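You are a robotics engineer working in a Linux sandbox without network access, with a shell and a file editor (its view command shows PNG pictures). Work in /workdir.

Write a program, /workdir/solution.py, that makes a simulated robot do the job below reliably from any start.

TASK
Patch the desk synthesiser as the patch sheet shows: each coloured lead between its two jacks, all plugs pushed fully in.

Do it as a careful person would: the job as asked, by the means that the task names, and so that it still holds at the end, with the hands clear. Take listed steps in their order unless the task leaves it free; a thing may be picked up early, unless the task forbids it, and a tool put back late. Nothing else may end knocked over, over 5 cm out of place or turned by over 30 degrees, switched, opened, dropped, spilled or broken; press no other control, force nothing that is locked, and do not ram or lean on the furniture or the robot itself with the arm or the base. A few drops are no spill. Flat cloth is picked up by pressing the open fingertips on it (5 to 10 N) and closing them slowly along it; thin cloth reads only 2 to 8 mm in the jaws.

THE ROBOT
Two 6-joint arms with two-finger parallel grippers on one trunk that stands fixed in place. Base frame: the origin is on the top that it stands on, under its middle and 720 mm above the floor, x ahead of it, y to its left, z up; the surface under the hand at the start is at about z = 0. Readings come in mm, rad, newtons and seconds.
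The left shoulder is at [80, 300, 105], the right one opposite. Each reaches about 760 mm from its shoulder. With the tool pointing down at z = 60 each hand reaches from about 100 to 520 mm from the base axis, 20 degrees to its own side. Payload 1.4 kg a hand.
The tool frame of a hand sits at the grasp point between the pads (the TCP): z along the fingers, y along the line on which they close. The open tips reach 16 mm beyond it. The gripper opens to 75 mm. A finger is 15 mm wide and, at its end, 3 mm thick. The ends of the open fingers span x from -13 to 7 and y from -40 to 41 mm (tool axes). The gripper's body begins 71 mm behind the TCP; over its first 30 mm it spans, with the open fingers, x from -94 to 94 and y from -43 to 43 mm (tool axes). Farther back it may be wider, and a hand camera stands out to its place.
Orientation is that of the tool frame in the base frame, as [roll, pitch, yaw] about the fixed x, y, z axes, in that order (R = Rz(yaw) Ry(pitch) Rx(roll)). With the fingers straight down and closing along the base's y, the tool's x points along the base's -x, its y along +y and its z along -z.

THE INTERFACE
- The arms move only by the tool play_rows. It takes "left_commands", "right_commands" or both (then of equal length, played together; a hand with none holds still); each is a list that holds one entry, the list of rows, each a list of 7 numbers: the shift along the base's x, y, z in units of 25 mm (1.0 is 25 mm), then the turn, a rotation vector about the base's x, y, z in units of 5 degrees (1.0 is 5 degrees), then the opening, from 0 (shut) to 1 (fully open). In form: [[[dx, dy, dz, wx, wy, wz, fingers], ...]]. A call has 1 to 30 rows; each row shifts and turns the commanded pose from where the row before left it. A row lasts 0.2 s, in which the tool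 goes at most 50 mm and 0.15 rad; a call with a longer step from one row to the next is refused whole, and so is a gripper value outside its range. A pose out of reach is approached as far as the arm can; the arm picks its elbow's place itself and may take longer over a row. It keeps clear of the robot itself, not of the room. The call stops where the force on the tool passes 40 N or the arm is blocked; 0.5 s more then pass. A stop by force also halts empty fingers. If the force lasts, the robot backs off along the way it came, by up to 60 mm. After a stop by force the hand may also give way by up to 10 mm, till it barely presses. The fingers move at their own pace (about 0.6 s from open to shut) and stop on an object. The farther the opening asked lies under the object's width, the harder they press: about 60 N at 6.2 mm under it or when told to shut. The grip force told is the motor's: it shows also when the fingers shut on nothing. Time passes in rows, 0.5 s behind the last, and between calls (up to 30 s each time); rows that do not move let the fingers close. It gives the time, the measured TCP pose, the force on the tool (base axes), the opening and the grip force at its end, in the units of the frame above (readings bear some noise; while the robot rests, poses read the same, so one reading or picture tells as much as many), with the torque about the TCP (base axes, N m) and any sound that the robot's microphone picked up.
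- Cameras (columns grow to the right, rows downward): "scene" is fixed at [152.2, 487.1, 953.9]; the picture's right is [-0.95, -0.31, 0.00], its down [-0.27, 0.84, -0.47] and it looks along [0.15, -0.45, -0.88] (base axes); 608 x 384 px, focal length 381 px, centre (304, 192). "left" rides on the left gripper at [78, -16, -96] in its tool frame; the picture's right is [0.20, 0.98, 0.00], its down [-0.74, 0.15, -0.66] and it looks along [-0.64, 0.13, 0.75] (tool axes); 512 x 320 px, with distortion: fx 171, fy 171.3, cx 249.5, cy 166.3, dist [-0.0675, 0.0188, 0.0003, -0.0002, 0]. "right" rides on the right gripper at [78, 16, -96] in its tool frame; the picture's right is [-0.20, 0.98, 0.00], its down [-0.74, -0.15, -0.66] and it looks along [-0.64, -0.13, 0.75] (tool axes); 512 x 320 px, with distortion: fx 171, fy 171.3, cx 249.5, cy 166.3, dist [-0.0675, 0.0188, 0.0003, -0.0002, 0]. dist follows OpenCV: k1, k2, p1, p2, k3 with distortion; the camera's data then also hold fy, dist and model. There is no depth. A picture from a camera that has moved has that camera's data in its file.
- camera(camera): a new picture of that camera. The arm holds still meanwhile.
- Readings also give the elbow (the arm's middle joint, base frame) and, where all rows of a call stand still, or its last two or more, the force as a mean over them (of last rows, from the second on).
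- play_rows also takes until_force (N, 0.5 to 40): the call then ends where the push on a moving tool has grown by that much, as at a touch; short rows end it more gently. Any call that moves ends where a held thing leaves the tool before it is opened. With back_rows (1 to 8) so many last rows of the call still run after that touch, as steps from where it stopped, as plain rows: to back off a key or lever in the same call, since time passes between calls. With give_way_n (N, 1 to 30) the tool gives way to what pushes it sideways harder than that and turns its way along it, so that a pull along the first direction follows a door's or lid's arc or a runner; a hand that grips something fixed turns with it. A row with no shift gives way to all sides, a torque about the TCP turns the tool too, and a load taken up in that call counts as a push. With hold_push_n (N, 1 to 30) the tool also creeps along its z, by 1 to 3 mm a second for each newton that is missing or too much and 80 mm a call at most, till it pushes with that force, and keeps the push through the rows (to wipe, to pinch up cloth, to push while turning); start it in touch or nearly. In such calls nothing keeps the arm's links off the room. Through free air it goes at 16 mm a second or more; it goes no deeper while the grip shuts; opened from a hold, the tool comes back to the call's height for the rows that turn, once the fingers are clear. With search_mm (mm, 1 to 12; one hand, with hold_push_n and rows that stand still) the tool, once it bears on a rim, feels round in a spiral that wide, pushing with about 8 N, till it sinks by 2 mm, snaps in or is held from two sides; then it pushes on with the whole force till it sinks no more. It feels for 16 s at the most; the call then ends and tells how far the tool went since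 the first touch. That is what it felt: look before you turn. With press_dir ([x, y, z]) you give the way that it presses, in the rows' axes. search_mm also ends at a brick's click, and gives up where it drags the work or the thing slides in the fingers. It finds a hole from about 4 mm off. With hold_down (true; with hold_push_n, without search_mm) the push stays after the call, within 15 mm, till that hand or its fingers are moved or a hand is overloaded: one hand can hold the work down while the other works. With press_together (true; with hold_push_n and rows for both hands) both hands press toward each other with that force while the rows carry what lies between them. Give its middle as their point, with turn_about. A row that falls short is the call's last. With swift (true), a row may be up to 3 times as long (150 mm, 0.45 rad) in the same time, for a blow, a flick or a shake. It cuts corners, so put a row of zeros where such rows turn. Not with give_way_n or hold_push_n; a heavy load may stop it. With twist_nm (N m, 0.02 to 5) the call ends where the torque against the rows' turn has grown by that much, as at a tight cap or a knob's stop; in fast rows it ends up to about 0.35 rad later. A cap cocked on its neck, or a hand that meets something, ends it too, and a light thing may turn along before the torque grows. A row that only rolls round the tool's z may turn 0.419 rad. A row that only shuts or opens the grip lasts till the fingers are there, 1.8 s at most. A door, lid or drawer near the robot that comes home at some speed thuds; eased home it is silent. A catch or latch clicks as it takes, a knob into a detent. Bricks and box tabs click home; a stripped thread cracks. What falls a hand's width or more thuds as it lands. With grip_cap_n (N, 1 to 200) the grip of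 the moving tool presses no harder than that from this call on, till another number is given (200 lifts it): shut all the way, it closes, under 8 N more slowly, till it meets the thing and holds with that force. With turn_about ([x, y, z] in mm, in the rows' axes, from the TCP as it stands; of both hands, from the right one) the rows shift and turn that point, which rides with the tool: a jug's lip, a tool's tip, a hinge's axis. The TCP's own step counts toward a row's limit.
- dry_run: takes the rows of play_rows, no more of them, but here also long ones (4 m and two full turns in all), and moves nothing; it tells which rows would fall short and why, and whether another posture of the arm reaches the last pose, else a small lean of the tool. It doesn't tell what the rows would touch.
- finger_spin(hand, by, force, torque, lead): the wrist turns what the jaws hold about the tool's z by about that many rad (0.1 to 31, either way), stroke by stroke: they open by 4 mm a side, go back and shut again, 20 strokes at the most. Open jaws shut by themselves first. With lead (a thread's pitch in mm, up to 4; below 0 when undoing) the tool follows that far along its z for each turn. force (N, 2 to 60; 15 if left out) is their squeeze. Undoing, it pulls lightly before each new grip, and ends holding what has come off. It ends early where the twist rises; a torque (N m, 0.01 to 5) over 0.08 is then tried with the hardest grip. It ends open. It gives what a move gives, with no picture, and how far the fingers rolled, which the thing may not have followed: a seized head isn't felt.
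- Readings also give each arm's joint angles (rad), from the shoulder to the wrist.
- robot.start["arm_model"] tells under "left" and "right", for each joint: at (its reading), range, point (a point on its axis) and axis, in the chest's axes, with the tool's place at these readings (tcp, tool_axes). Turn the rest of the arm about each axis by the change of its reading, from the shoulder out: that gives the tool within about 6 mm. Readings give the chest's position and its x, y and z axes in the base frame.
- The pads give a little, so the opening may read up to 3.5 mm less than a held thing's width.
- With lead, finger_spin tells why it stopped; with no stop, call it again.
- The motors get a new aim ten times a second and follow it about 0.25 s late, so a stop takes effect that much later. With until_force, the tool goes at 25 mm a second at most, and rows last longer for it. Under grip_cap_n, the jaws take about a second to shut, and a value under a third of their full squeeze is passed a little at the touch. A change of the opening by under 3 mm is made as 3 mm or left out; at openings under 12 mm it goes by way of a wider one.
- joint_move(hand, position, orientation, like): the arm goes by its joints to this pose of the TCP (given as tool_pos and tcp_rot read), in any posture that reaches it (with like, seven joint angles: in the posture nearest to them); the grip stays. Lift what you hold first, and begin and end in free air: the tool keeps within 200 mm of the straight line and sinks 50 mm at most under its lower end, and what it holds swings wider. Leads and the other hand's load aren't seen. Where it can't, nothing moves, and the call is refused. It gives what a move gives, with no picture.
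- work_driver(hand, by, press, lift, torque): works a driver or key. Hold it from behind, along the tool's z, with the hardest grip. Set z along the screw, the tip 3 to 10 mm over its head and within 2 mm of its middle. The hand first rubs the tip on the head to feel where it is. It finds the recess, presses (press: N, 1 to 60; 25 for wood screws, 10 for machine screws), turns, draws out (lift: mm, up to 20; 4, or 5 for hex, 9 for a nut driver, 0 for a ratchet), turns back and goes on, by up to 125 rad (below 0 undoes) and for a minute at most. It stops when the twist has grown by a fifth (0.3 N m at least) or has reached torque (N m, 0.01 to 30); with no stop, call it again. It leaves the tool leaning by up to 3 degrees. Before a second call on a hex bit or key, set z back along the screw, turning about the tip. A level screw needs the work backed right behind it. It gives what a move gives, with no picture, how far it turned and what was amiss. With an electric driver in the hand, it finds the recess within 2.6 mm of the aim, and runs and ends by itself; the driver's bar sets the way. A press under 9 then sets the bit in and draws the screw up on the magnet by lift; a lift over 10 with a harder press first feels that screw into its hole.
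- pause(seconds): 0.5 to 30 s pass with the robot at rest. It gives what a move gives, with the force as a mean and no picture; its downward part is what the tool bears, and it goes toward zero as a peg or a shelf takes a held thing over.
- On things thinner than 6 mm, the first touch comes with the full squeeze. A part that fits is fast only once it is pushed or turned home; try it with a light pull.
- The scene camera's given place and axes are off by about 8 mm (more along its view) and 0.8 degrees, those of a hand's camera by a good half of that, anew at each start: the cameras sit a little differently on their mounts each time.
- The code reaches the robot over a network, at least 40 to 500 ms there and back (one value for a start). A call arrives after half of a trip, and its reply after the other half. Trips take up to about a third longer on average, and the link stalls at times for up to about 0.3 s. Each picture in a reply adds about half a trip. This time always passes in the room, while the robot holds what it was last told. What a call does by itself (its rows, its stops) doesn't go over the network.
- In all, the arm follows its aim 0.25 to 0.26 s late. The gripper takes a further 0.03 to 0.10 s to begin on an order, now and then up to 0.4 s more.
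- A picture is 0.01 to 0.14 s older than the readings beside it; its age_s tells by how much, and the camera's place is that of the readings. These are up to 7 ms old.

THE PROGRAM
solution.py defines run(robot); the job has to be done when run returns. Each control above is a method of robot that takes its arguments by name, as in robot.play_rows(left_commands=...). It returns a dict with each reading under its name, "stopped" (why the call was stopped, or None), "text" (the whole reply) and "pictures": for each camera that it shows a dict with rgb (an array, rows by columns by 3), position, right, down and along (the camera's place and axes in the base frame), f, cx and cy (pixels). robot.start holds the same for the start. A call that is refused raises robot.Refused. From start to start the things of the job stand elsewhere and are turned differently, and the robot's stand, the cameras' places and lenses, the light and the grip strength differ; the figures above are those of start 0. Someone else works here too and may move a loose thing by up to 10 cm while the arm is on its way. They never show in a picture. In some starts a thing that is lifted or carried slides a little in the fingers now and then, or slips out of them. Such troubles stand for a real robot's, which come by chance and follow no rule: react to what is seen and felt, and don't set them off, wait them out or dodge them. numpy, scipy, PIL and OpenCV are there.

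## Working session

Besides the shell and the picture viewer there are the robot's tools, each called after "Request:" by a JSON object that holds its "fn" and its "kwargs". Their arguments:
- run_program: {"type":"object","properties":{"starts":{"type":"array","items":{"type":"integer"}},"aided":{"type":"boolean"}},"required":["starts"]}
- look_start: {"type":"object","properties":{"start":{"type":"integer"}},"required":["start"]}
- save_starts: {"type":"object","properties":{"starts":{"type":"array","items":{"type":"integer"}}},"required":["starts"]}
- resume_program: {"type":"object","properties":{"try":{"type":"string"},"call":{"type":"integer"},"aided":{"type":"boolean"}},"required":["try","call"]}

Start 0 reads:
clock: 0.0
left_tool_pos: [396.1, 296.5, 109.8]
left_tcp_rot: [-3.136, -0.028, 3.142]
left_wrist_force: [0.3, 0.1, -0.9]
left_moment: [0.0, -0.01, -0.02]
left_opening: 75.0
left_grip_force: 0.1
left_joint angles: [0.007, 0.45, 0.0, 1.337, 1.384, 1.566, 0.007]
left_elbow: [194.9, 299.0, 343.0]
right_tool_pos: [397.7, -296.5, 117.9]
right_tcp_rot: [3.138, -0.037, 3.141]
right_wrist_force: [0.7, 0.4, 0.4]
right_moment: [0.01, 0.02, 0.02]
right_opening: 75.0
right_grip_force: 0.1
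right_joint angles: [0.007, 0.466, 0.0, 1.283, 1.428, 1.567, 0.007]
right_elbow: [199.0, -298.9, 340.9]
chest position: [0.1, -0.1, 104.9]
chest axes: [[1.0, 0.0, 0.0], [0.0, 1.0, 0.0], [0.0, 0.0, 1.0]]
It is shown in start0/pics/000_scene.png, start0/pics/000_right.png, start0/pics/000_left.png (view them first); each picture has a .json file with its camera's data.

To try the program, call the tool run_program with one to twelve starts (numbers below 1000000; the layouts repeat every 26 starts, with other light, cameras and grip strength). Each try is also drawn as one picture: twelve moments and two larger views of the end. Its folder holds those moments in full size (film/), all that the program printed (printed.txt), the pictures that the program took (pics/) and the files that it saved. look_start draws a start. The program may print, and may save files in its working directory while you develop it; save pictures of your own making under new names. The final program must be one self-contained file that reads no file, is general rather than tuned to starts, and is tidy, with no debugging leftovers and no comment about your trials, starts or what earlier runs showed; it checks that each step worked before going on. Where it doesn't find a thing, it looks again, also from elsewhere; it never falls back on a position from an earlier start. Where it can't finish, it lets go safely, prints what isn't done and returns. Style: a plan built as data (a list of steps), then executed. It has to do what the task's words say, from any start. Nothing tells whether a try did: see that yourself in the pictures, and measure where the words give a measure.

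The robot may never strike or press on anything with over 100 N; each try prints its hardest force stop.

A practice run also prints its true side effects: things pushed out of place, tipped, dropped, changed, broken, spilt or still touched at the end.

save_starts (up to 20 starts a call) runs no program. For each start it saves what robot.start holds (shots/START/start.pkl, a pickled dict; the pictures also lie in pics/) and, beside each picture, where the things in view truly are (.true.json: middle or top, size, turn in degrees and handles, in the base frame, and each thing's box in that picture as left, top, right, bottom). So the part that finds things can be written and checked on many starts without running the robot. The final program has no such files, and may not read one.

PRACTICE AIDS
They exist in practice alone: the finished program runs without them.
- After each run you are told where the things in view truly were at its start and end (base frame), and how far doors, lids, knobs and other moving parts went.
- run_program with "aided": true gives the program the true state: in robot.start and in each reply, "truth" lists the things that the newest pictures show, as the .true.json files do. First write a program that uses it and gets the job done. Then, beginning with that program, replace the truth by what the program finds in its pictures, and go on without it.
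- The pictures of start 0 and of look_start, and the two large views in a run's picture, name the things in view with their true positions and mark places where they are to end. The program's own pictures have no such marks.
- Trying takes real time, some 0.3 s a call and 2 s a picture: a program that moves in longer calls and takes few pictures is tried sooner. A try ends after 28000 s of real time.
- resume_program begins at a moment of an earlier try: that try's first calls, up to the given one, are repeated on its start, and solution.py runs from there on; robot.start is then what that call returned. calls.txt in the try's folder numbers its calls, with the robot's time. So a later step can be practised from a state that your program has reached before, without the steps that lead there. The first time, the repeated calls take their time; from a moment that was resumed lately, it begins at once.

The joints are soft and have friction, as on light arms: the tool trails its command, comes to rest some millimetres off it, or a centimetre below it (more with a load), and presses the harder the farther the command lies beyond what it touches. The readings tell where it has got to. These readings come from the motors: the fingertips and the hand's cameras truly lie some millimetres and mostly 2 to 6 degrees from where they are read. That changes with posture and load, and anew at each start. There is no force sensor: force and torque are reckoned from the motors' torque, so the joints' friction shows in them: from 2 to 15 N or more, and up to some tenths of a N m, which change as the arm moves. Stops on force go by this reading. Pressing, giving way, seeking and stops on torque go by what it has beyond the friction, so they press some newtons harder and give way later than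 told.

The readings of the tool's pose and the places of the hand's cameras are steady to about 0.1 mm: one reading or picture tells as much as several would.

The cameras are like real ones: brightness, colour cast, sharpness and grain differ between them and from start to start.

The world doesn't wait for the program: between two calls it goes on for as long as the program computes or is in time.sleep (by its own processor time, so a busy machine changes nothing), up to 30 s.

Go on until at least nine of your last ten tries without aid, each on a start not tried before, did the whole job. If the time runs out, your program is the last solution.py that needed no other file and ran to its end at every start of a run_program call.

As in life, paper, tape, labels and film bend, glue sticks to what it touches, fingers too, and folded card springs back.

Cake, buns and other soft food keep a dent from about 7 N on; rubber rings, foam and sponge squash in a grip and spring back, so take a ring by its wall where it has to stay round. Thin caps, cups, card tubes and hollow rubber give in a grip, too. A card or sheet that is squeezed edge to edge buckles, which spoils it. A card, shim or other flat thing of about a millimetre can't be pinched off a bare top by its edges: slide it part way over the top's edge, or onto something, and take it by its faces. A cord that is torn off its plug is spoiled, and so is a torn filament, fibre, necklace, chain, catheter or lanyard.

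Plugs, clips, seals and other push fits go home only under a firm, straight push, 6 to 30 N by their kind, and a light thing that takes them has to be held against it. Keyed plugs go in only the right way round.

```bash
cd /workdir; ls -laR . | head -50; cat start0/pics/*.json; nproc; free -g; python3 -V
```

```text
.:
total 16
drwxr-xr-x  4 agent agent 4096 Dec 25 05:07 .
drwxr-xr-x 22 root  root  4096 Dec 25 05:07 ..
drwxr-xr-x  2 agent agent 4096 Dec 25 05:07 pics
drwxr-xr-x  3 agent agent 4096 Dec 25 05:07 start0

./pics:
total 8
drwxr-xr-x 2 agent agent 4096 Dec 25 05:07 .
drwxr-xr-x 4 agent agent 4096 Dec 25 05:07 ..

./start0:
total 12
drwxr-xr-x 3 agent agent 4096 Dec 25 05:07 .
drwxr-xr-x 4 agent agent 4096 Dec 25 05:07 ..
drwxr-xr-x 2 agent agent 4096 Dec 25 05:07 pics

./start0/pics:
total 916
drwxr-xr-x 2 agent agent   4096 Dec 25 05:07 .
drwxr-xr-x 3 agent agent   4096 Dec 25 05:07 ..
-rw-r--r-- 1 agent agent    275 Jan  1  1970 000_left.json
-rw-r--r-- 1 agent agent 282489 Jan  1  1970 000_left.png
-rw-r--r-- 1 agent agent    277 Jan  1  1970 000_right.json
-rw-r--r-- 1 agent agent 222054 Jan  1  1970 000_right.png
-rw-r--r-- 1 agent agent    195 Jan  1  1970 000_scene.json
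-rw-r--r-- 1 agent agent 407891 Jan  1  1970 000_scene.png
{"position": [320.9, 281.0, 209.3], "right": [-0.2029, 0.9792, -0.0009], "down": [0.7559, 0.1572, 0.6355], "along": [0.6224, 0.1282, -0.7721], "f": 171.0, "cx": 249.5, "cy": 166.3, "fy": 171.3, "dist": [-0.0675, 0.0188, 0.0003, -0.0002, 0], "model": "radial", "age_s": 0.046}{"position": [323.7, -281.0, 216.4], "right": [0.2033, 0.9791, -0.0052], "down": [0.7606, -0.1546, 0.6305], "along": [0.6165, -0.1321, -0.7762], "f": 171.0, "cx": 249.5, "cy": 166.3, "fy": 171.3, "dist": [-0.0675, 0.0188, 0.0003, -0.0002, 0], "model": "radial", "age_s": 0.036}{"position": [152.2, 487.1, 953.9], "right": [-0.9502, -0.3116, 0.0], "down": [-0.2748, 0.8382, -0.471], "along": [0.1467, -0.4476, -0.8821], "f": 380.8, "cx": 304.0, "cy": 192.0, "age_s": 0.032}2
               total        used        free      shared  buff/cache   available
Mem:               3           0           3           0           0           3
Swap:              0           0           0
Python 3.13.15
```

View /workdir/start0/pics/000_scene.png

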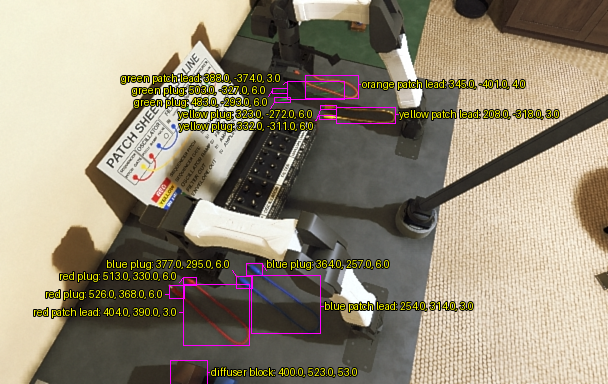

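View /workdir/start0/pics/000_right.png

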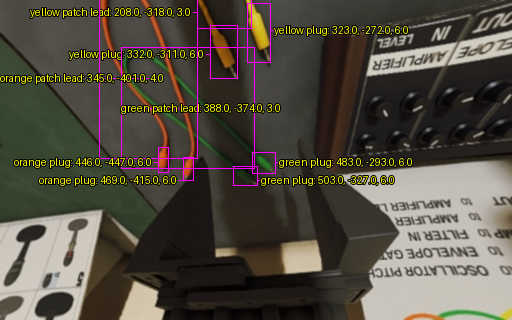

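View /workdir/start0/pics/000_left.png

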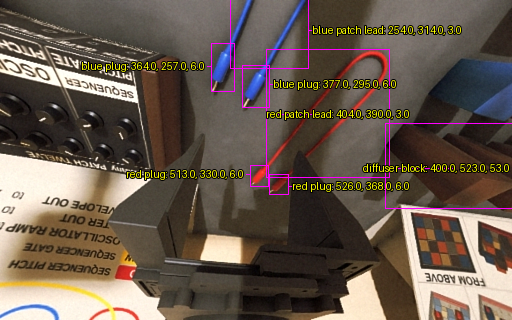

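Request:
{"fn": "save_starts", "kwargs": {"starts": [0,1,2,3,4,5,6,7,8,9,10,11,12,13,14,15,16,17,18,19]}}

```text
shots/0: start.pkl, pics/000_scene.true.json, pics/000_right.true.json, pics/000_left.true.json
shots/1: start.pkl, pics/000_scene.true.json, pics/000_right.true.json, pics/000_left.true.json
shots/2: start.pkl, pics/000_scene.true.json, pics/000_right.true.json, pics/000_left.true.json
shots/3: start.pkl, pics/000_scene.true.json, pics/000_right.true.json, pics/000_left.true.json
shots/4: start.pkl, pics/000_scene.true.json, pics/000_right.true.json, pics/000_left.true.json
shots/5: start.pkl, pics/000_scene.true.json, pics/000_right.true.json, pics/000_left.true.json
shots/6: start.pkl, pics/000_scene.true.json, pics/000_right.true.json, pics/000_left.true.json
shots/7: start.pkl, pics/000_scene.true.json, pics/000_right.true.json, pics/000_left.true.json
shots/8: start.pkl, pics/000_scene.true.json, pics/000_right.true.json, pics/000_left.true.json
shots/9: start.pkl, pics/000_scene.true.json, pics/000_right.true.json, pics/000_left.true.json
shots/10: start.pkl, pics/000_scene.true.json, pics/000_right.true.json, pics/000_left.true.json
shots/11: start.pkl, pics/000_scene.true.json, pics/000_right.true.json, pics/000_left.true.json
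shots/12: start.pkl, pics/000_scene.true.json, pics/000_right.true.json, pics/000_left.true.json
shots/13: start.pkl, pics/000_scene.true.json, pics/000_right.true.json, pics/000_left.true.json
shots/14: start.pkl, pics/000_scene.true.json, pics/000_right.true.json, pics/000_left.true.json
shots/15: start.pkl, pics/000_scene.true.json, pics/000_right.true.json, pics/000_left.true.json
shots/16: start.pkl, pics/000_scene.true.json, pics/000_right.true.json, pics/000_left.true.json
shots/17: start.pkl, pics/000_scene.true.json, pics/000_right.true.json, pics/000_left.true.json
shots/18: start.pkl, pics/000_scene.true.json, pics/000_right.true.json, pics/000_left.true.json
shots/19: start.pkl, pics/000_scene.true.json, pics/000_right.true.json, pics/000_left.true.json
```

Request:
{"fn": "look_start", "kwargs": {"start": 1}}

```text
clock: 0.0
left_tool_pos: [398.2, 296.1, 110.0]
left_tcp_rot: [-3.136, -0.021, 3.141]
left_wrist_force: [-0.7, -0.2, 0.0]
left_moment: [-0.01, 0.02, -0.02]
left_opening: 75.0
left_grip_force: 0.0
left_joint angles: [0.007, 0.45, 0.0, 1.335, 1.377, 1.566, 0.007]
left_elbow: [195.1, 299.0, 343.0]
right_tool_pos: [397.5, -296.6, 118.6]
right_tcp_rot: [3.137, -0.037, 3.141]
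right_wrist_force: [0.9, -0.9, 0.8]
right_moment: [-0.01, -0.01, 0.01]
right_opening: 75.0
right_grip_force: 0.1
right_joint angles: [0.007, 0.466, 0.0, 1.283, 1.429, 1.566, 0.007]
right_elbow: [198.0, -299.0, 341.0]
chest position: [-0.1, -0.2, 104.9]
chest axes: [[1.0, 0.0, 0.0], [0.0, 1.0, 0.0], [0.0, 0.0, 1.0]]
pictures: runs/002_start1/pics/000_scene.png, runs/002_start1/pics/000_right.png, runs/002_start1/pics/000_left.png
```

Request:
{"fn": "save_starts", "kwargs": {"starts": [20,21,22,23,24,25,26,27,28,29]}}

```text
shots/20: start.pkl, pics/000_scene.true.json, pics/000_right.true.json, pics/000_left.true.json
shots/21: start.pkl, pics/000_scene.true.json, pics/000_right.true.json, pics/000_left.true.json
shots/22: start.pkl, pics/000_scene.true.json, pics/000_right.true.json, pics/000_left.true.json
shots/23: start.pkl, pics/000_scene.true.json, pics/000_right.true.json, pics/000_left.true.json
shots/24: start.pkl, pics/000_scene.true.json, pics/000_right.true.json, pics/000_left.true.json
shots/25: start.pkl, pics/000_scene.true.json, pics/000_right.true.json, pics/000_left.true.json
shots/26: start.pkl, pics/000_scene.true.json, pics/000_right.true.json, pics/000_left.true.json
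shots/27: start.pkl, pics/000_scene.true.json, pics/000_right.true.json, pics/000_left.true.json
shots/28: start.pkl, pics/000_scene.true.json, pics/000_right.true.json, pics/000_left.true.json
shots/29: start.pkl, pics/000_scene.true.json, pics/000_right.true.json, pics/000_left.true.json
```

```bash
cd /workdir; ls shots/0 shots/0/pics; cat shots/0/pics/000_scene.true.json; echo; python3 -c "
import pickle
d=pickle.load(open('shots/0/start.pkl','rb'))
for k,v in d.items():
    if k=='pictures':
        for c,p in v.items(): print(c,{a:(b if a!='rgb' else b.shape) for a,b in p.items()})
    else: print(k,repr(v))
"; pip list 2>/dev/null; fc-list | head -30
```

```text
shots/0:
pics
start.pkl

shots/0/pics:
000_left.json
000_left.png
000_left.true.json
000_right.json
000_right.png
000_right.true.json
000_scene.json
000_scene.png
000_scene.true.json
{"time_s": 0.0, "things": [{"name": "red patch lead", "centre": [404.0, 390.0, 3.0], "corners": [[319.0, 406.0, 2.0], [491.0, 338.0, 6.0], [504.0, 376.0, 6.0], [331.0, 433.0, 2.0]], "top_z": 6.0, "box": [183, 284, 249, 345]}, {"name": "red plug", "centre": [526.0, 368.0, 6.0], "size": [12.0, 12.0, 51.0], "yaw": -109.0, "tilt": 90, "foot_top_z": [0.0, 12.0], "box": [169, 285, 184, 298]}, {"name": "red plug", "centre": [513.0, 330.0, 6.0], "size": [12.0, 12.0, 51.0], "yaw": -109.0, "tilt": 90, "foot_top_z": [0.0, 12.0], "box": [183, 277, 196, 285]}, {"name": "yellow patch lead", "centre": [208.0, -318.0, 3.0], "corners": [[125.0, -321.0, 2.0], [131.0, -351.0, 2.0], [309.0, -316.0, 6.0], [300.0, -277.0, 6.0]], "top_z": 6.0, "box": [336, 107, 395, 123]}, {"name": "yellow plug", "centre": [323.0, -272.0, 6.0], "size": [12.0, 12.0, 51.0], "yaw": -77.0, "tilt": 90, "foot_top_z": [0.0, 12.0], "box": [319, 115, 336, 119]}, {"name": "yellow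 plug", "centre": [332.0, -311.0, 6.0], "size": [12.0, 12.0, 51.0], "yaw": -77.0, "tilt": 90, "foot_top_z": [0.0, 12.0], "box": [320, 105, 336, 109]}, {"name": "blue patch lead", "centre": [254.0, 314.0, 3.0], "corners": [[170.0, 325.0, 2.0], [342.0, 264.0, 6.0], [354.0, 302.0, 6.0], [180.0, 356.0, 2.0]], "top_z": 6.0, "box": [251, 275, 320, 333]}, {"name": "blue plug", "centre": [377.0, 295.0, 6.0], "size": [12.0, 12.0, 51.0], "yaw": -108.0, "tilt": 90, "foot_top_z": [0.0, 12.0], "box": [236, 276, 252, 288]}, {"name": "blue plug", "centre": [364.0, 257.0, 6.0], "size": [12.0, 12.0, 51.0], "yaw": -108.0, "tilt": 90, "foot_top_z": [0.0, 12.0], "box": [246, 263, 262, 275]}, {"name": "green patch lead", "centre": [388.0, -374.0, 3.0], "corners": [[308.0, -403.0, 2.0], [322.0, -428.0, 2.0], [483.0, -340.0, 6.0], [462.0, -305.0, 6.0]], "top_z": 6.0, "box": [287, 81, 344, 99]}, {"name": "green plug", "centre": [483.0, -293.0, 6.0], "size": [12.0, 12.0, 51.0], "yaw": -59.0, "tilt": 90, "foot_top_z": [0.0, 12.0], "box": [274, 97, 290, 102]}, {"name": "green plug", "centre": [503.0, -327.0, 6.0], "size": [12.0, 12.0, 51.0], "yaw": -59.0, "tilt": 90, "foot_top_z": [0.0, 12.0], "box": [272, 88, 287, 93]}, {"name": "orange patch lead", "centre": [345.0, -401.0, 4.0], "corners": [[264.0, -410.0, 2.0], [427.0, -433.0, 6.0], [451.0, -401.0, 6.0], [266.0, -379.0, 2.0]], "top_z": 6.0, "box": [305, 75, 358, 98]}, {"name": "orange plug", "centre": [469.0, -415.0, 6.0], "size": [12.0, 12.0, 51.0], "yaw": -127.0, "tilt": 90, "foot_top_z": [0.0, 12.0]}, {"name": "orange plug", "centre": [446.0, -447.0, 6.0], "size": [12.0, 12.0, 51.0], "yaw": -127.0, "tilt": 90, "foot_top_z": [0.0, 12.0]}, {"name": "diffuser block", "centre": [400.0, 523.0, 53.0], "size": [38.0, 38.0, 105.0], "yaw": -90.0, "tilt":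 0, "foot_top_z": [0.0, 105.0], "box": [170, 360, 207, 384]}]}
stopped None
text 'clock: 0.0\nleft_tool_pos: [396.1, 296.5, 109.8]\nleft_tcp_rot: [-3.136, -0.028, 3.142]\nleft_wrist_force: [0.3, 0.1, -0.9]\nleft_moment: [0.0, -0.01, -0.02]\nleft_opening: 75.0\nleft_grip_force: 0.1\nleft_joint angles: [0.007, 0.45, 0.0, 1.337, 1.384, 1.566, 0.007]\nleft_elbow: [194.9, 299.0, 343.0]\nright_tool_pos: [397.7, -296.5, 117.9]\nright_tcp_rot: [3.138, -0.037, 3.141]\nright_wrist_force: [0.7, 0.4, 0.4]\nright_moment: [0.01, 0.02, 0.02]\nright_opening: 75.0\nright_grip_force: 0.1\nright_joint angles: [0.007, 0.466, 0.0, 1.283, 1.428, 1.567, 0.007]\nright_elbow: [199.0, -298.9, 340.9]\nchest position: [0.1, -0.1, 104.9]\nchest axes: [[1.0, 0.0, 0.0], [0.0, 1.0, 0.0], [0.0, 0.0, 1.0]]'
clock 0.0
left_tool_pos [396.1, 296.5, 109.8]
left_tcp_rot [-3.136, -0.028, 3.142]
left_wrist_force [0.3, 0.1, -0.9]
left_moment [0.0, -0.01, -0.02]
left_opening 75.0
left_grip_force 0.1
left_joint angles [0.007, 0.45, 0.0, 1.337, 1.384, 1.566, 0.007]
left_elbow [194.9, 299.0, 343.0]
right_tool_pos [397.7, -296.5, 117.9]
right_tcp_rot [3.138, -0.037, 3.141]
right_wrist_force [0.7, 0.4, 0.4]
right_moment [0.01, 0.02, 0.02]
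right_opening 75.0
right_grip_force 0.1
right_joint angles [0.007, 0.466, 0.0, 1.283, 1.428, 1.567, 0.007]
right_elbow [199.0, -298.9, 340.9]
chest position [0.1, -0.1, 104.9]
chest axes [[1.0, 0.0, 0.0], [0.0, 1.0, 0.0], [0.0, 0.0, 1.0]]
scene {'position': array([152.2, 487.1, 953.9]), 'right': array([-0.9502, -0.3116,  0.    ]), 'down': array([-0.2748,  0.8382, -0.471 ]), 'along': array([ 0.1467, -0.4476, -0.8821]), 'f': 380.8, 'cx': 304.0, 'cy': 192.0, 'age_s': 0.032, 'rgb': (384, 608, 3)}
right {'position': array([ 323.7, -281. ,  216.4]), 'right': array([ 0.2033,  0.9791, -0.0052]), 'down': array([ 0.7606, -0.1546,  0.6305]), 'along': array([ 0.6165, -0.1321, -0.7762]), 'f': 171.0, 'cx': 249.5, 'cy': 166.3, 'fy': 171.3, 'dist': array([-0.0675,  0.0188,  0.0003, -0.0002,  0.    ]), 'model': 'radial', 'age_s': 0.036, 'rgb': (320, 512, 3)}
left {'position': array([320.9, 281. , 209.3]), 'right': array([-2.029e-01,  9.792e-01, -9.000e-04]), 'down': array([0.7559, 0.1572, 0.6355]), 'along': array([ 0.6224,  0.1282, -0.7721]), 'f': 171.0, 'cx': 249.5, 'cy': 166.3, 'fy': 171.3, 'dist': array([-0.0675,  0.0188,  0.0003, -0.0002,  0.    ]), 'model': 'radial', 'age_s': 0.046, 'rgb': (320, 512, 3)}
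arm_model {'left': {'at': [0.00733, 0.44995, 0.0, 1.3371, 1.38317, 1.56626, 0.00681], 'range': [[-2.58309, 3.01942], [-1.53589, 2.05949], [0.0, 0.0], [0.03491, 3.05433], [-1.53589, 1.53589], [0.03491, 3.10669], [-2.05949, 2.05949]], 'point': [[60.0, 300.0, -40.9], [80.0, 299.8, 0.0], [80.0, 299.8, 0.0], [194.8, 299.0, 237.8], [447.0, 297.2, 243.8], [484.3, 296.9, 168.7], [443.8, 297.0, 134.5]], 'axis': [[0.0, 0.0, -1.0], [0.0073, 1.0, 0.0], [0.0, 0.0, 0.0], [0.0073, 1.0, 0.0], [0.0073, 1.0, 0.0], [0.9996, -0.0073, -0.0286], [0.0287, 0.0044, 0.9996]], 'slides': [False, False, False, False, False, False, False], 'tcp': [396.1, 296.5, 4.9], 'tool_axes': [[-0.9996, 0.0005, 0.0287], [0.0003, 1.0, -0.0044], [-0.0287, -0.0044, -0.9996]]}, 'right': {'at': [0.00681, 0.46635, 0.0, 1.28352, 1.42785, 1.56661, 0.00768], 'range': [[-2.58309, 3.01942], [-1.53589, 2.05949], [0.0, 0.0], [0.03491, 3.05433], [-1.53589, 1.53589], [0.03491, 3.10669], [-2.05949, 2.05949]], 'point': [[60.0, -300.0, -40.9], [80.0, -299.8, 0.0], [80.0, -299.8, 0.0], [198.7, -299.0, 235.8], [450.5, -297.3, 251.2], [487.3, -297.1, 175.8], [446.5, -297.2, 142.0]], 'axis': [[0.0, 0.0, 1.0], [-0.0067, 1.0, 0.0], [0.0, 0.0, 0.0], [-0.0067, 1.0, 0.0], [-0.0067, 1.0, 0.0], [-0.9993, -0.0067, 0.0363], [-0.0363, 0.004, -0.9993]], 'slides': [False, False, False, False, False, False, False], 'tcp': [397.8, -296.7, 12.7], 'tool_axes': [[-0.9993, 0.0009, 0.0363], [0.001, 1.0, 0.004], [-0.0363, 0.004, -0.9993]]}}bash: fc-list: command not found
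```

View /workdir/tmp/sc0.png

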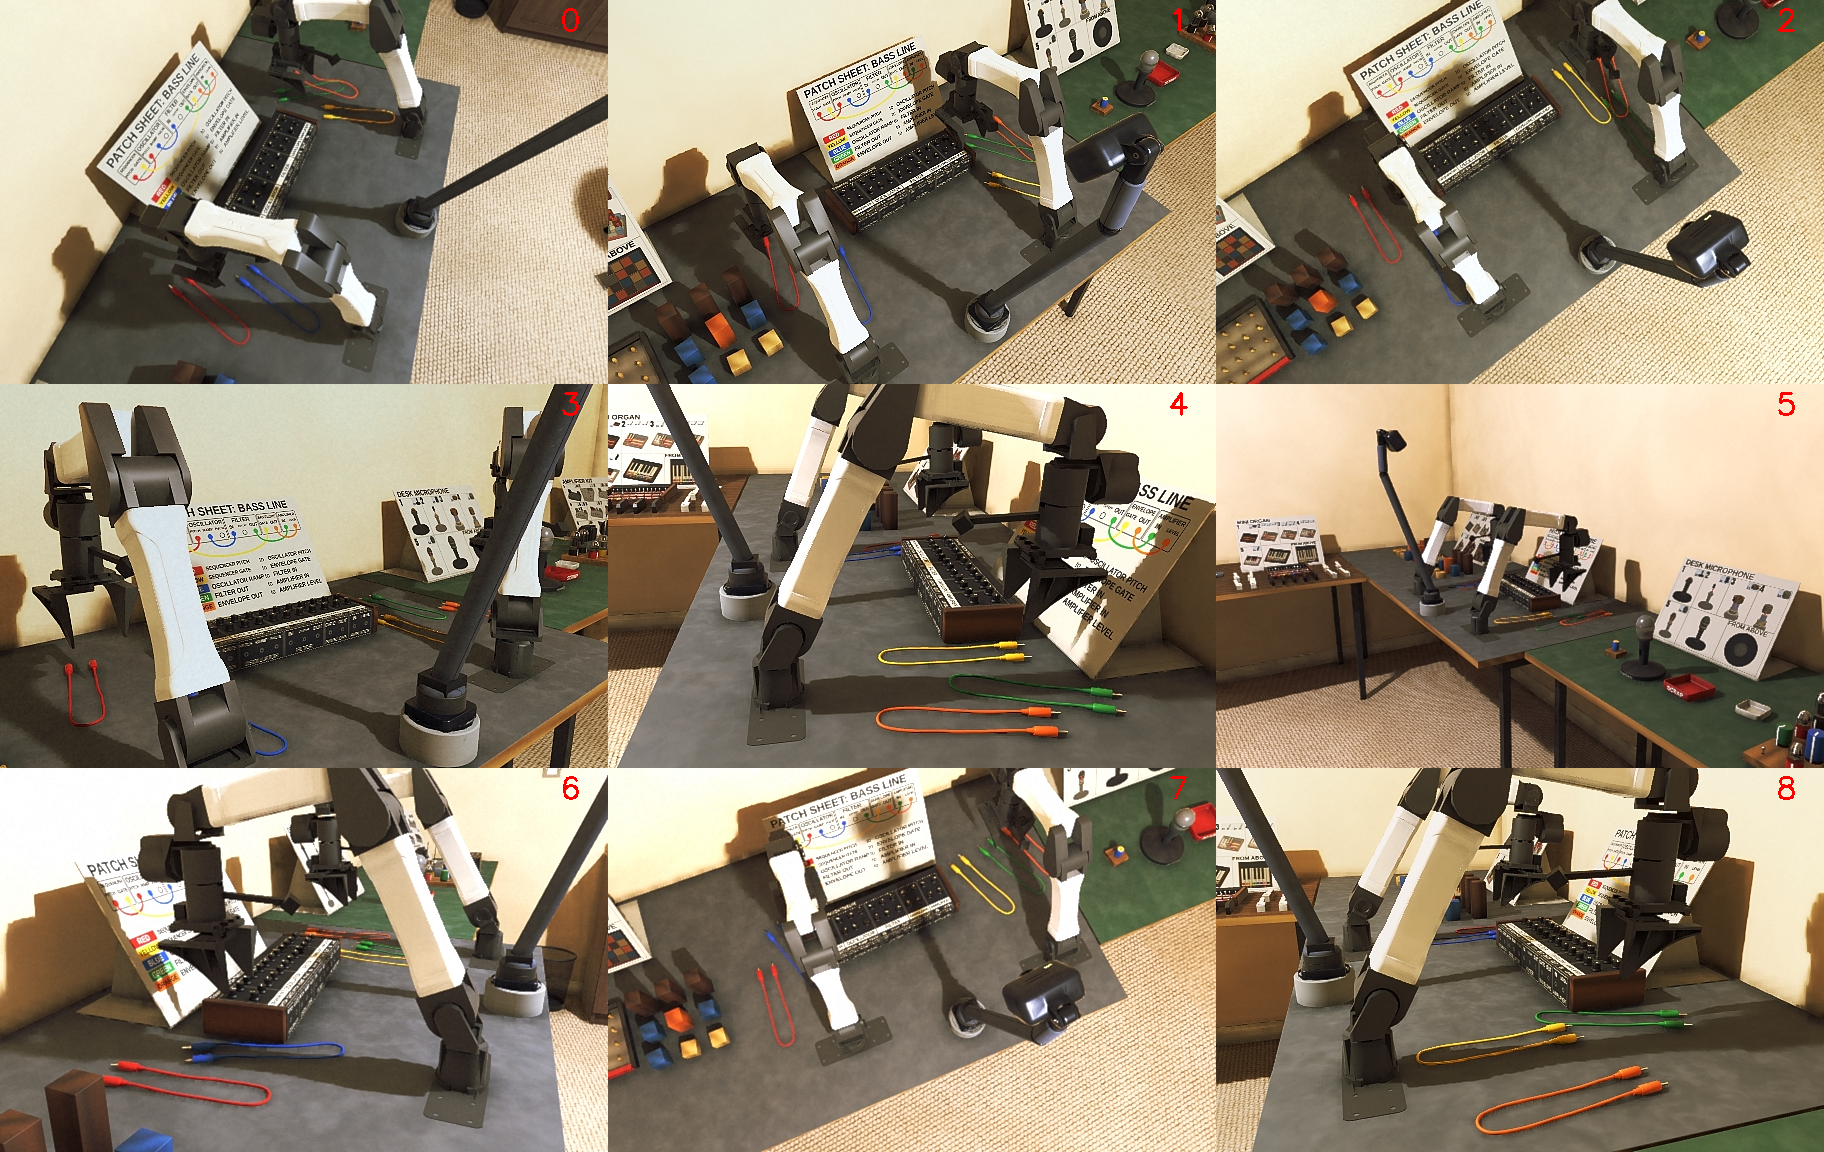

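View /workdir/tmp/sc1.png

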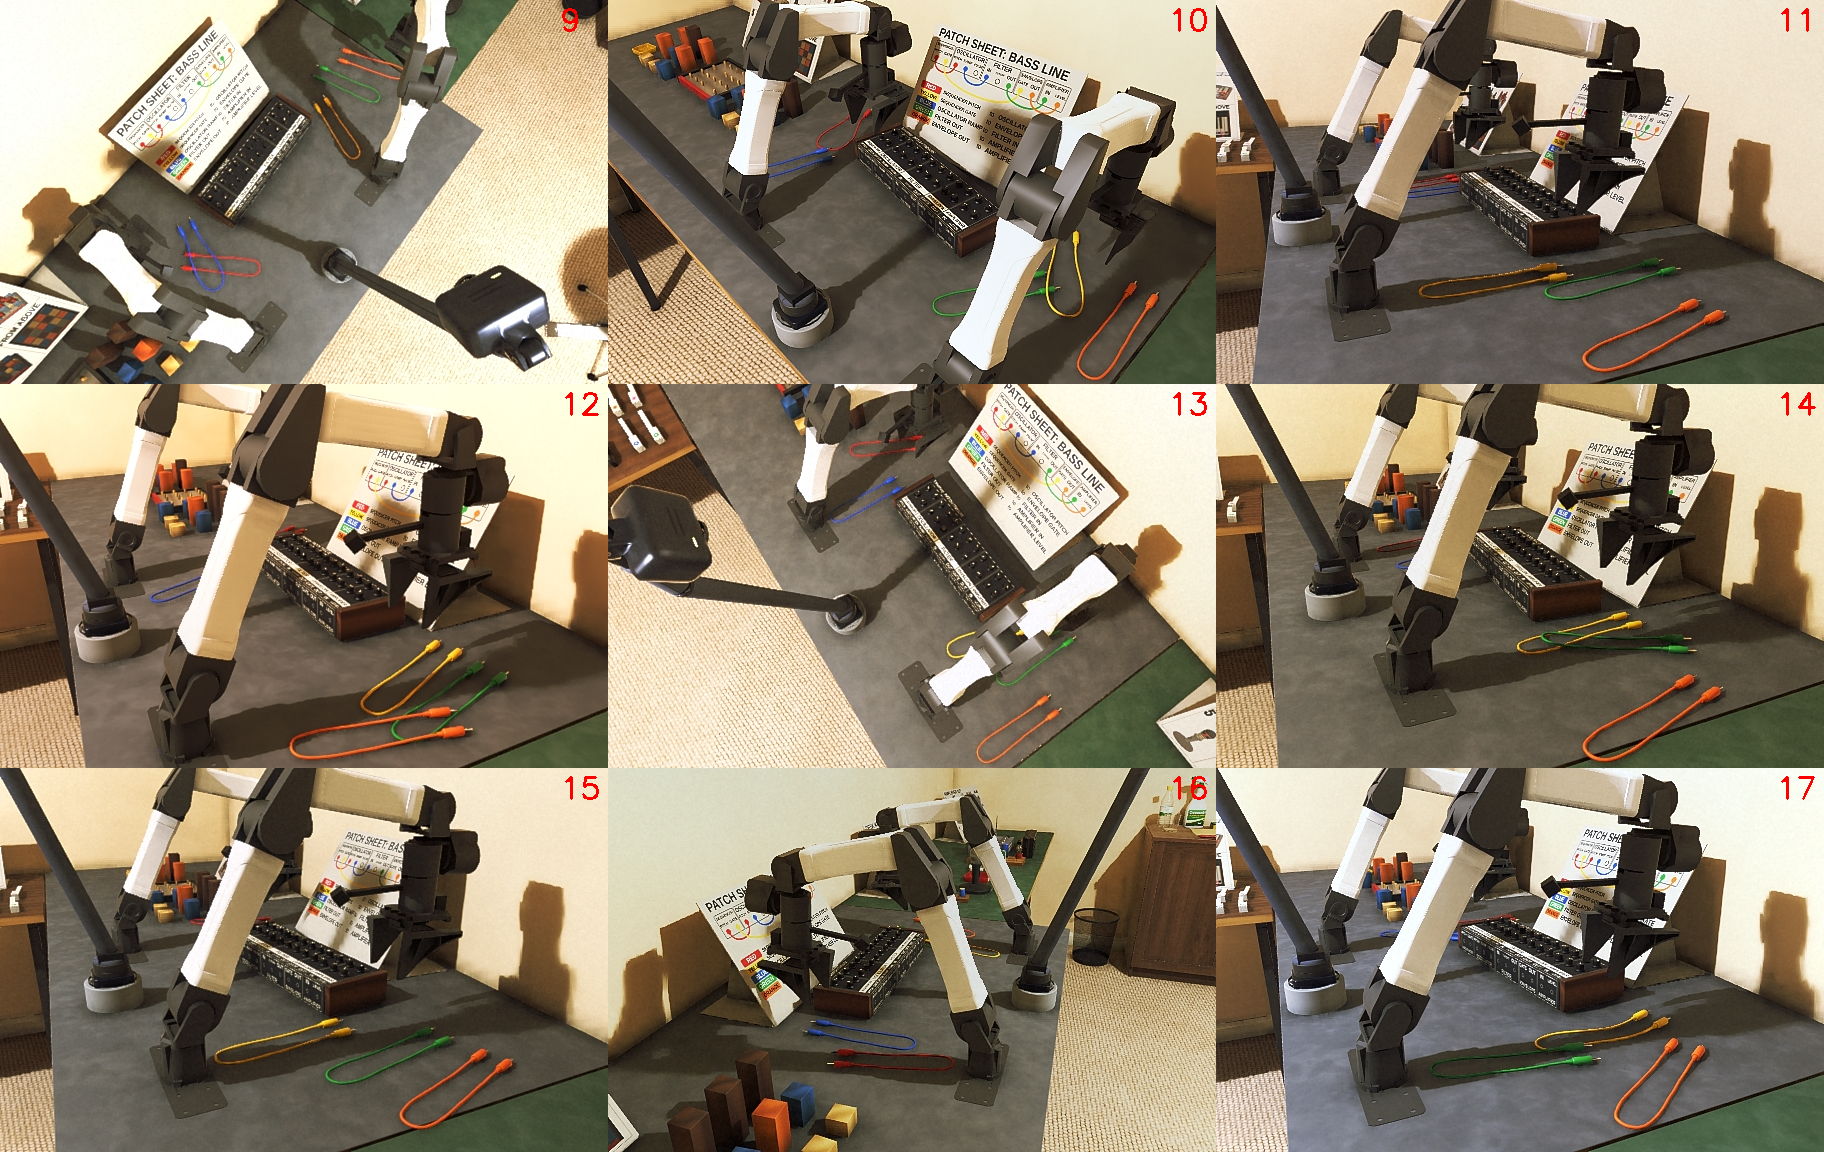

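View /workdir/tmp/sc2.png

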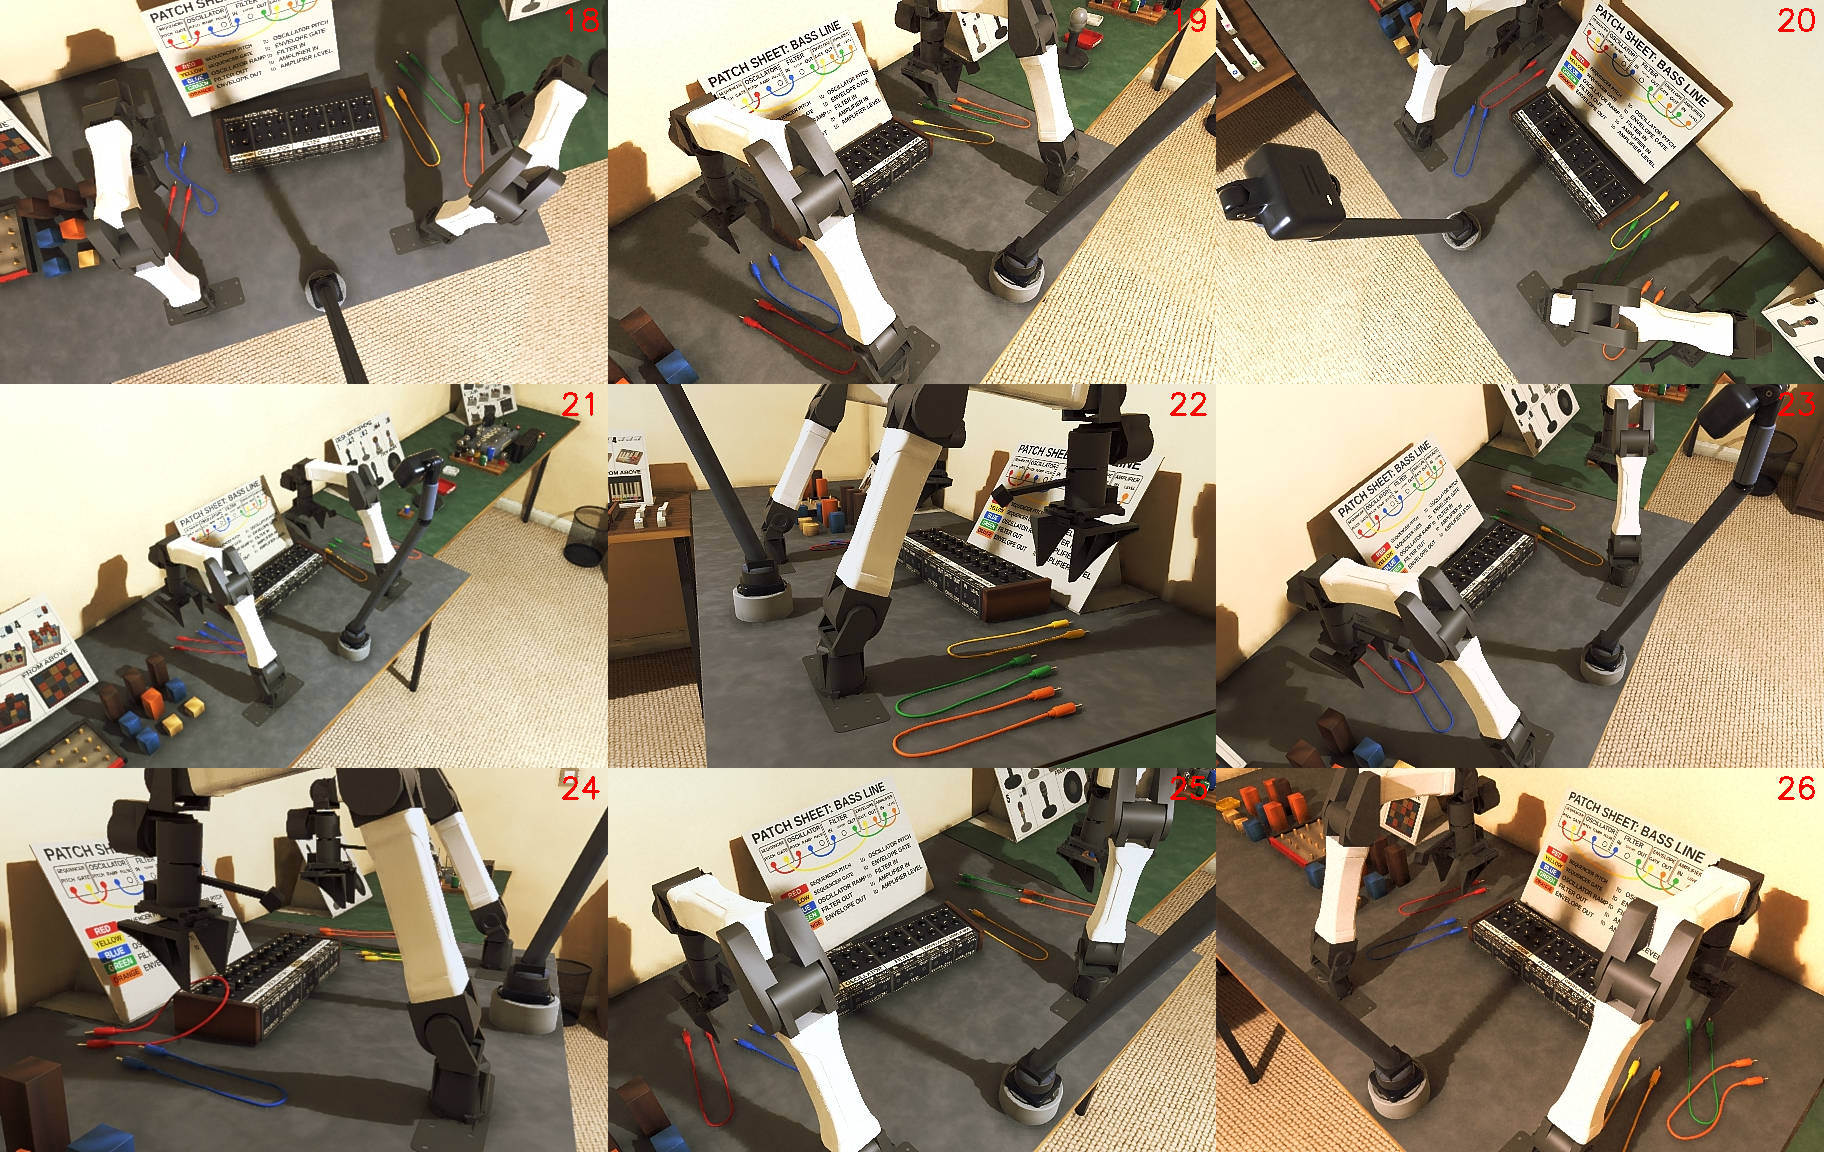

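```bash
cd /workdir; python3 -c "
import json,glob
names={}
for s in range(30):
    th={}
    for c in ['scene','left','right']:
        for t in json.load(open(f'shots/{s}/pics/000_{c}.true.json'))['things']:
            th[(t['name'],tuple(t.get('centre',t.get('top',[]))))]=t
    out=[]
    for (n,c),t in sorted(th.items()):
        names.setdefault(n,t)
        if 'plug' in n or 'synth' in n or 'sheet' in n: out.append(f\"{n[:3]}({c[0]:.0f},{c[1]:.0f},{t.get('yaw',0):.0f})\")
    print(s,' '.join(out))
for n,t in names.items(): print(n, end='; ')
"
```

```text
0 blu(364,257,-108) blu(377,295,-108) gre(483,-293,-59) gre(503,-327,-59) ora(446,-447,-127) ora(469,-415,-127) red(513,330,-109) red(526,368,-109) yel(323,-272,-77) yel(332,-311,-77)
1 blu(373,161,-102) blu(381,201,-102) gre(466,-353,-55) gre(489,-386,-56) ora(497,-502,-92) ora(501,-462,-84) red(500,264,-107) red(511,302,-107) yel(302,-303,-55) yel(324,-336,-55)
2 blu(321,314,-98) blu(326,354,-98) des(452,38,-91) gre(337,-347,-91) gre(338,-306,-91) ora(460,-425,-114) ora(477,-389,-114) red(523,411,-94) red(526,451,-94) yel(499,-249,-85) yel(503,-289,-85)
3 blu(326,227,-79) blu(334,187,-79) gre(521,-415,-84) gre(525,-455,-84) ora(345,-513,-68) ora(360,-550,-68) red(549,265,-104) red(559,304,-104) yel(383,-310,-85) yel(387,-350,-85)
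4 blu(339,312,-82) blu(344,272,-82) gre(482,-415,-115) gre(499,-379,-115) ora(385,-444,-104) ora(395,-406,-104) red(454,406,-73) red(466,368,-73) yel(418,-264,-97) yel(423,-225,-97)
5 blu(407,262,-104) blu(418,298,-99) gre(450,-328,-78) gre(458,-367,-77) ora(562,-355,-88) ora(564,-395,-88) red(417,384,-62) red(442,352,-56) yel(358,-302,-104) yel(367,-263,-104)
6 blu(412,386,-53) blu(436,354,-53) des(410,94,-84) gre(348,-274,-92) gre(350,-234,-92) ora(510,-305,-76) ora(519,-343,-76) red(491,482,-82) red(496,443,-82) yel(404,-153,-88) yel(405,-193,-88)
7 blu(429,416,-71) blu(442,378,-71) des(351,106,-87) gre(448,-257,-65) gre(464,-293,-65) ora(488,-348,-73) ora(499,-386,-73) red(328,435,-92) red(329,475,-92) yel(428,-154,-68) yel(443,-191,-68)
8 blu(391,276,-91) blu(392,316,-91) gre(506,-304,-113) gre(522,-267,-113) ora(371,-410,-83) ora(376,-450,-83) red(517,356,-89) yel(331,-258,-89) yel(332,-298,-89)
9 blu(418,177,-112) blu(433,214,-112) gre(422,-445,-77) gre(431,-484,-77) ora(395,-546,-70) ora(409,-583,-70) red(344,284,-57) red(365,250,-57) yel(345,-397,-111) yel(360,-359,-111)
10 blu(328,369,-109) blu(341,407,-109) des(409,102,-100) gre(357,-262,-120) gre(377,-227,-120) ora(465,-368,-87) ora(467,-408,-87) red(530,503,-69) red(544,466,-69) yel(494,-190,-60) yel(514,-224,-60)
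11 blu(433,252,-84) blu(438,212,-84) gre(531,-345,-85) gre(534,-385,-85) ora(489,-489,-76) ora(498,-528,-76) red(379,334,-83) red(384,294,-83) yel(360,-341,-93) yel(362,-301,-93)
12 blu(289,262,-66) blu(305,225,-66) des(422,48,-89) gre(506,-333,-74) gre(517,-371,-74) ora(375,-437,-103) ora(385,-397,-105) red(542,456,-71) red(555,419,-71) yel(489,-250,-68) yel(504,-287,-68)
13 blu(323,247,-93) blu(324,287,-93) gre(444,-381,-90) gre(444,-341,-90) ora(295,-496,-91) ora(295,-456,-91) red(458,332,-117) red(476,368,-117) yel(369,-295,-104) yel(378,-257,-104)
14 blu(340,300,-64) blu(358,264,-64) gre(455,-389,-124) gre(476,-355,-118) ora(400,-464,-75) ora(410,-503,-75) red(337,420,-73) red(349,382,-73) yel(445,-247,-87) yel(447,-287,-90)
15 blu(426,308,-73) blu(438,270,-73) gre(446,-345,-80) gre(453,-385,-80) ora(476,-441,-71) ora(489,-479,-71) red(440,371,-119) red(460,406,-119) yel(321,-252,-87) yel(323,-292,-87)
16 blu(421,287,-88) blu(422,247,-88) gre(444,-359,-117) gre(462,-324,-117) ora(401,-482,-116) ora(419,-446,-116) red(320,372,-75) red(330,334,-75) yel(322,-312,-103) yel(332,-273,-102)
17 blu(347,252,-126) blu(370,284,-126) gre(326,-381,-104) gre(335,-342,-104) ora(468,-396,-59) ora(489,-430,-59) red(533,357,-96) red(537,397,-96) yel(489,-292,-72) yel(502,-330,-72)
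18 blu(453,251,-117) blu(470,287,-117) gre(501,-377,-66) gre(517,-414,-66) ora(327,-541,-111) ora(341,-504,-111) red(337,267,-117) red(355,303,-117) yel(423,-313,-79) yel(431,-352,-79)
19 blu(398,274,-109) blu(411,312,-109) gre(504,-354,-73) gre(515,-392,-73) ora(433,-402,-79) ora(442,-441,-78) red(323,389,-78) red(331,349,-78) yel(455,-240,-65) yel(472,-276,-65)
20 blu(244,287,-52) blu(268,255,-52) gre(389,-274,-75) gre(399,-312,-75) ora(302,-417,-77) ora(311,-456,-77) red(486,261,-90) red(486,301,-90) yel(510,-265,-84) yel(515,-304,-84)
21 blu(409,265,-77) blu(416,224,-83) gre(388,-386,-88) gre(390,-426,-88) ora(287,-476,-74) ora(297,-514,-74) red(416,356,-56) red(440,323,-56) yel(375,-346,-97) yel(379,-306,-97)
22 blu(380,264,-128) blu(407,292,-126) gre(315,-345,-83) gre(320,-385,-83) ora(289,-430,-90) ora(290,-470,-90) red(374,351,-100) red(376,388,-88) yel(442,-308,-92) yel(443,-268,-92)
23 blu(405,174,-120) blu(425,208,-120) gre(486,-417,-91) gre(487,-377,-91) ora(509,-511,-88) ora(510,-551,-88) red(545,234,-94) yel(331,-396,-102) yel(340,-357,-102)
24 blu(458,340,-93) blu(460,380,-93) des(419,57,-87) gre(443,-324,-101) gre(451,-285,-101) ora(484,-379,-66) ora(500,-416,-66) red(539,359,-59) red(561,324,-59) yel(315,-217,-62) yel(334,-252,-62)
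25 blu(443,281,-72) blu(455,243,-72) gre(507,-414,-68) gre(522,-452,-68) ora(345,-469,-65) ora(362,-505,-65) red(523,311,-108) red(535,350,-108) yel(396,-301,-89) yel(397,-341,-89)
26 blu(364,257,-108) blu(377,295,-108) gre(483,-293,-59) gre(503,-327,-59) ora(446,-447,-127) ora(469,-415,-127) red(513,330,-109) red(526,368,-109) yel(323,-272,-77) yel(332,-311,-77)
27 blu(373,161,-102) blu(381,201,-102) gre(466,-353,-55) gre(489,-386,-56) ora(497,-502,-92) ora(501,-462,-84) red(500,264,-107) red(511,302,-107) yel(302,-303,-55) yel(324,-336,-55)
28 blu(321,314,-98) blu(326,354,-98) des(452,38,-91) gre(337,-347,-91) gre(338,-306,-91) ora(460,-425,-114) red(523,411,-94) red(526,451,-94) yel(499,-249,-85) yel(503,-289,-85)
29 blu(326,227,-79) blu(334,187,-79) gre(521,-415,-84) gre(525,-455,-84) ora(345,-513,-68) ora(360,-550,-68) red(549,265,-104) red(559,304,-104) yel(383,-310,-85) yel(387,-350,-85)
blue patch lead; blue plug; diffuser block; green patch lead; green plug; orange patch lead; orange plug; red patch lead; red plug; yellow patch lead; yellow plug; desk synthesiser; new capsule; 
```

```bash
cd /workdir; python3 -c "
import json,glob
for s in [2,6,7,10,12,24]:
    for c in ['scene','left','right']:
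        for t in json.load(open(f'shots/{s}/pics/000_{c}.true.json'))['things']:
            if 'synth' in t['name']: print(s,c,t)
from mont import *
a=start(3)['pictures']['scene']['rgb'][100:310,170:400]
b=start(10)['pictures']['scene']['rgb'][20:260,240:500]
save('tmp/a.png',mont([cv2.resize(x,None,fx=4,fy=4,interpolation=cv2.INTER_CUBIC) for x in (a,b)],2))
"
```

```text
2 scene {'name': 'desk synthesiser', 'centre': [452.0, 38.0, 36.0], 'size': [424.0, 135.0, 71.0], 'yaw': -91.0, 'tilt': 0, 'foot_top_z': [0.0, 71.0], 'box': [203, 75, 346, 198]}
2 left {'name': 'desk synthesiser', 'centre': [452.0, 38.0, 36.0], 'size': [424.0, 135.0, 71.0], 'yaw': -91.0, 'tilt': 0, 'foot_top_z': [0.0, 71.0], 'box': [-28, 47, 216, 202]}
2 right {'name': 'desk synthesiser', 'centre': [452.0, 38.0, 36.0], 'size': [424.0, 135.0, 71.0], 'yaw': -91.0, 'tilt': 0, 'foot_top_z': [0.0, 71.0], 'box': [336, 28, 529, 188]}
6 scene {'name': 'desk synthesiser', 'centre': [410.0, 94.0, 36.0], 'size': [424.0, 135.0, 71.0], 'yaw': -84.0, 'tilt': 0, 'foot_top_z': [0.0, 71.0], 'box': [202, 164, 341, 277]}
6 left {'name': 'desk synthesiser', 'centre': [410.0, 94.0, 36.0], 'size': [424.0, 135.0, 71.0], 'yaw': -84.0, 'tilt': 0, 'foot_top_z': [0.0, 71.0], 'box': [-38, -14, 280, 177]}
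6 right {'name': 'desk synthesiser', 'centre': [410.0, 94.0, 36.0], 'size': [424.0, 135.0, 71.0], 'yaw': -84.0, 'tilt': 0, 'foot_top_z': [0.0, 71.0], 'box': [379, 17, 531, 185]}
7 scene {'name': 'desk synthesiser', 'centre': [351.0, 106.0, 36.0], 'size': [424.0, 135.0, 71.0], 'yaw': -87.0, 'tilt': 0, 'foot_top_z': [0.0, 71.0], 'box': [197, 97, 352, 197]}
7 left {'name': 'desk synthesiser', 'centre': [351.0, 106.0, 36.0], 'size': [424.0, 135.0, 71.0], 'yaw': -87.0, 'tilt': 0, 'foot_top_z': [0.0, 71.0], 'box': [-38, -14, 308, 141]}
7 right {'name': 'desk synthesiser', 'centre': [351.0, 106.0, 36.0], 'size': [424.0, 135.0, 71.0], 'yaw': -87.0, 'tilt': 0, 'foot_top_z': [0.0, 71.0], 'box': [402, -13, 537, 115]}
10 scene {'name': 'desk synthesiser', 'centre': [409.0, 102.0, 36.0], 'size': [424.0, 135.0, 71.0], 'yaw': -100.0, 'tilt': 0, 'foot_top_z': [0.0, 71.0], 'box': [246, 122, 392, 258]}
10 left {'name': 'desk synthesiser', 'centre': [409.0, 102.0, 36.0], 'size': [424.0, 135.0, 71.0], 'yaw': -100.0, 'tilt': 0, 'foot_top_z': [0.0, 71.0], 'box': [-38, -14, 281, 204]}
10 right {'name': 'desk synthesiser', 'centre': [409.0, 102.0, 36.0], 'size': [424.0, 135.0, 71.0], 'yaw': -100.0, 'tilt': 0, 'foot_top_z': [0.0, 71.0], 'box': [382, -13, 537, 134]}
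12 scene {'name': 'desk synthesiser', 'centre': [422.0, 48.0, 36.0], 'size': [424.0, 135.0, 71.0], 'yaw': -89.0, 'tilt': 0, 'foot_top_z': [0.0, 71.0], 'box': [260, 148, 406, 258]}
12 left {'name': 'desk synthesiser', 'centre': [422.0, 48.0, 36.0], 'size': [424.0, 135.0, 71.0], 'yaw': -89.0, 'tilt': 0, 'foot_top_z': [0.0, 71.0], 'box': [-38, -14, 237, 178]}
12 right {'name': 'desk synthesiser', 'centre': [422.0, 48.0, 36.0], 'size': [424.0, 135.0, 71.0], 'yaw': -89.0, 'tilt': 0, 'foot_top_z': [0.0, 71.0], 'box': [343, 6, 533, 174]}
24 scene {'name': 'desk synthesiser', 'centre': [419.0, 57.0, 36.0], 'size': [424.0, 135.0, 71.0], 'yaw': -87.0, 'tilt': 0, 'foot_top_z': [0.0, 71.0], 'box': [173, 164, 341, 277]}
24 left {'name': 'desk synthesiser', 'centre': [419.0, 57.0, 36.0], 'size': [424.0, 135.0, 71.0], 'yaw': -87.0, 'tilt': 0, 'foot_top_z': [0.0, 71.0], 'box': [-38, -14, 228, 171]}
24 right {'name': 'desk synthesiser', 'centre': [419.0, 57.0, 36.0], 'size': [424.0, 135.0, 71.0], 'yaw': -87.0, 'tilt': 0, 'foot_top_z': [0.0, 71.0], 'box': [342, 30, 529, 185]}
```

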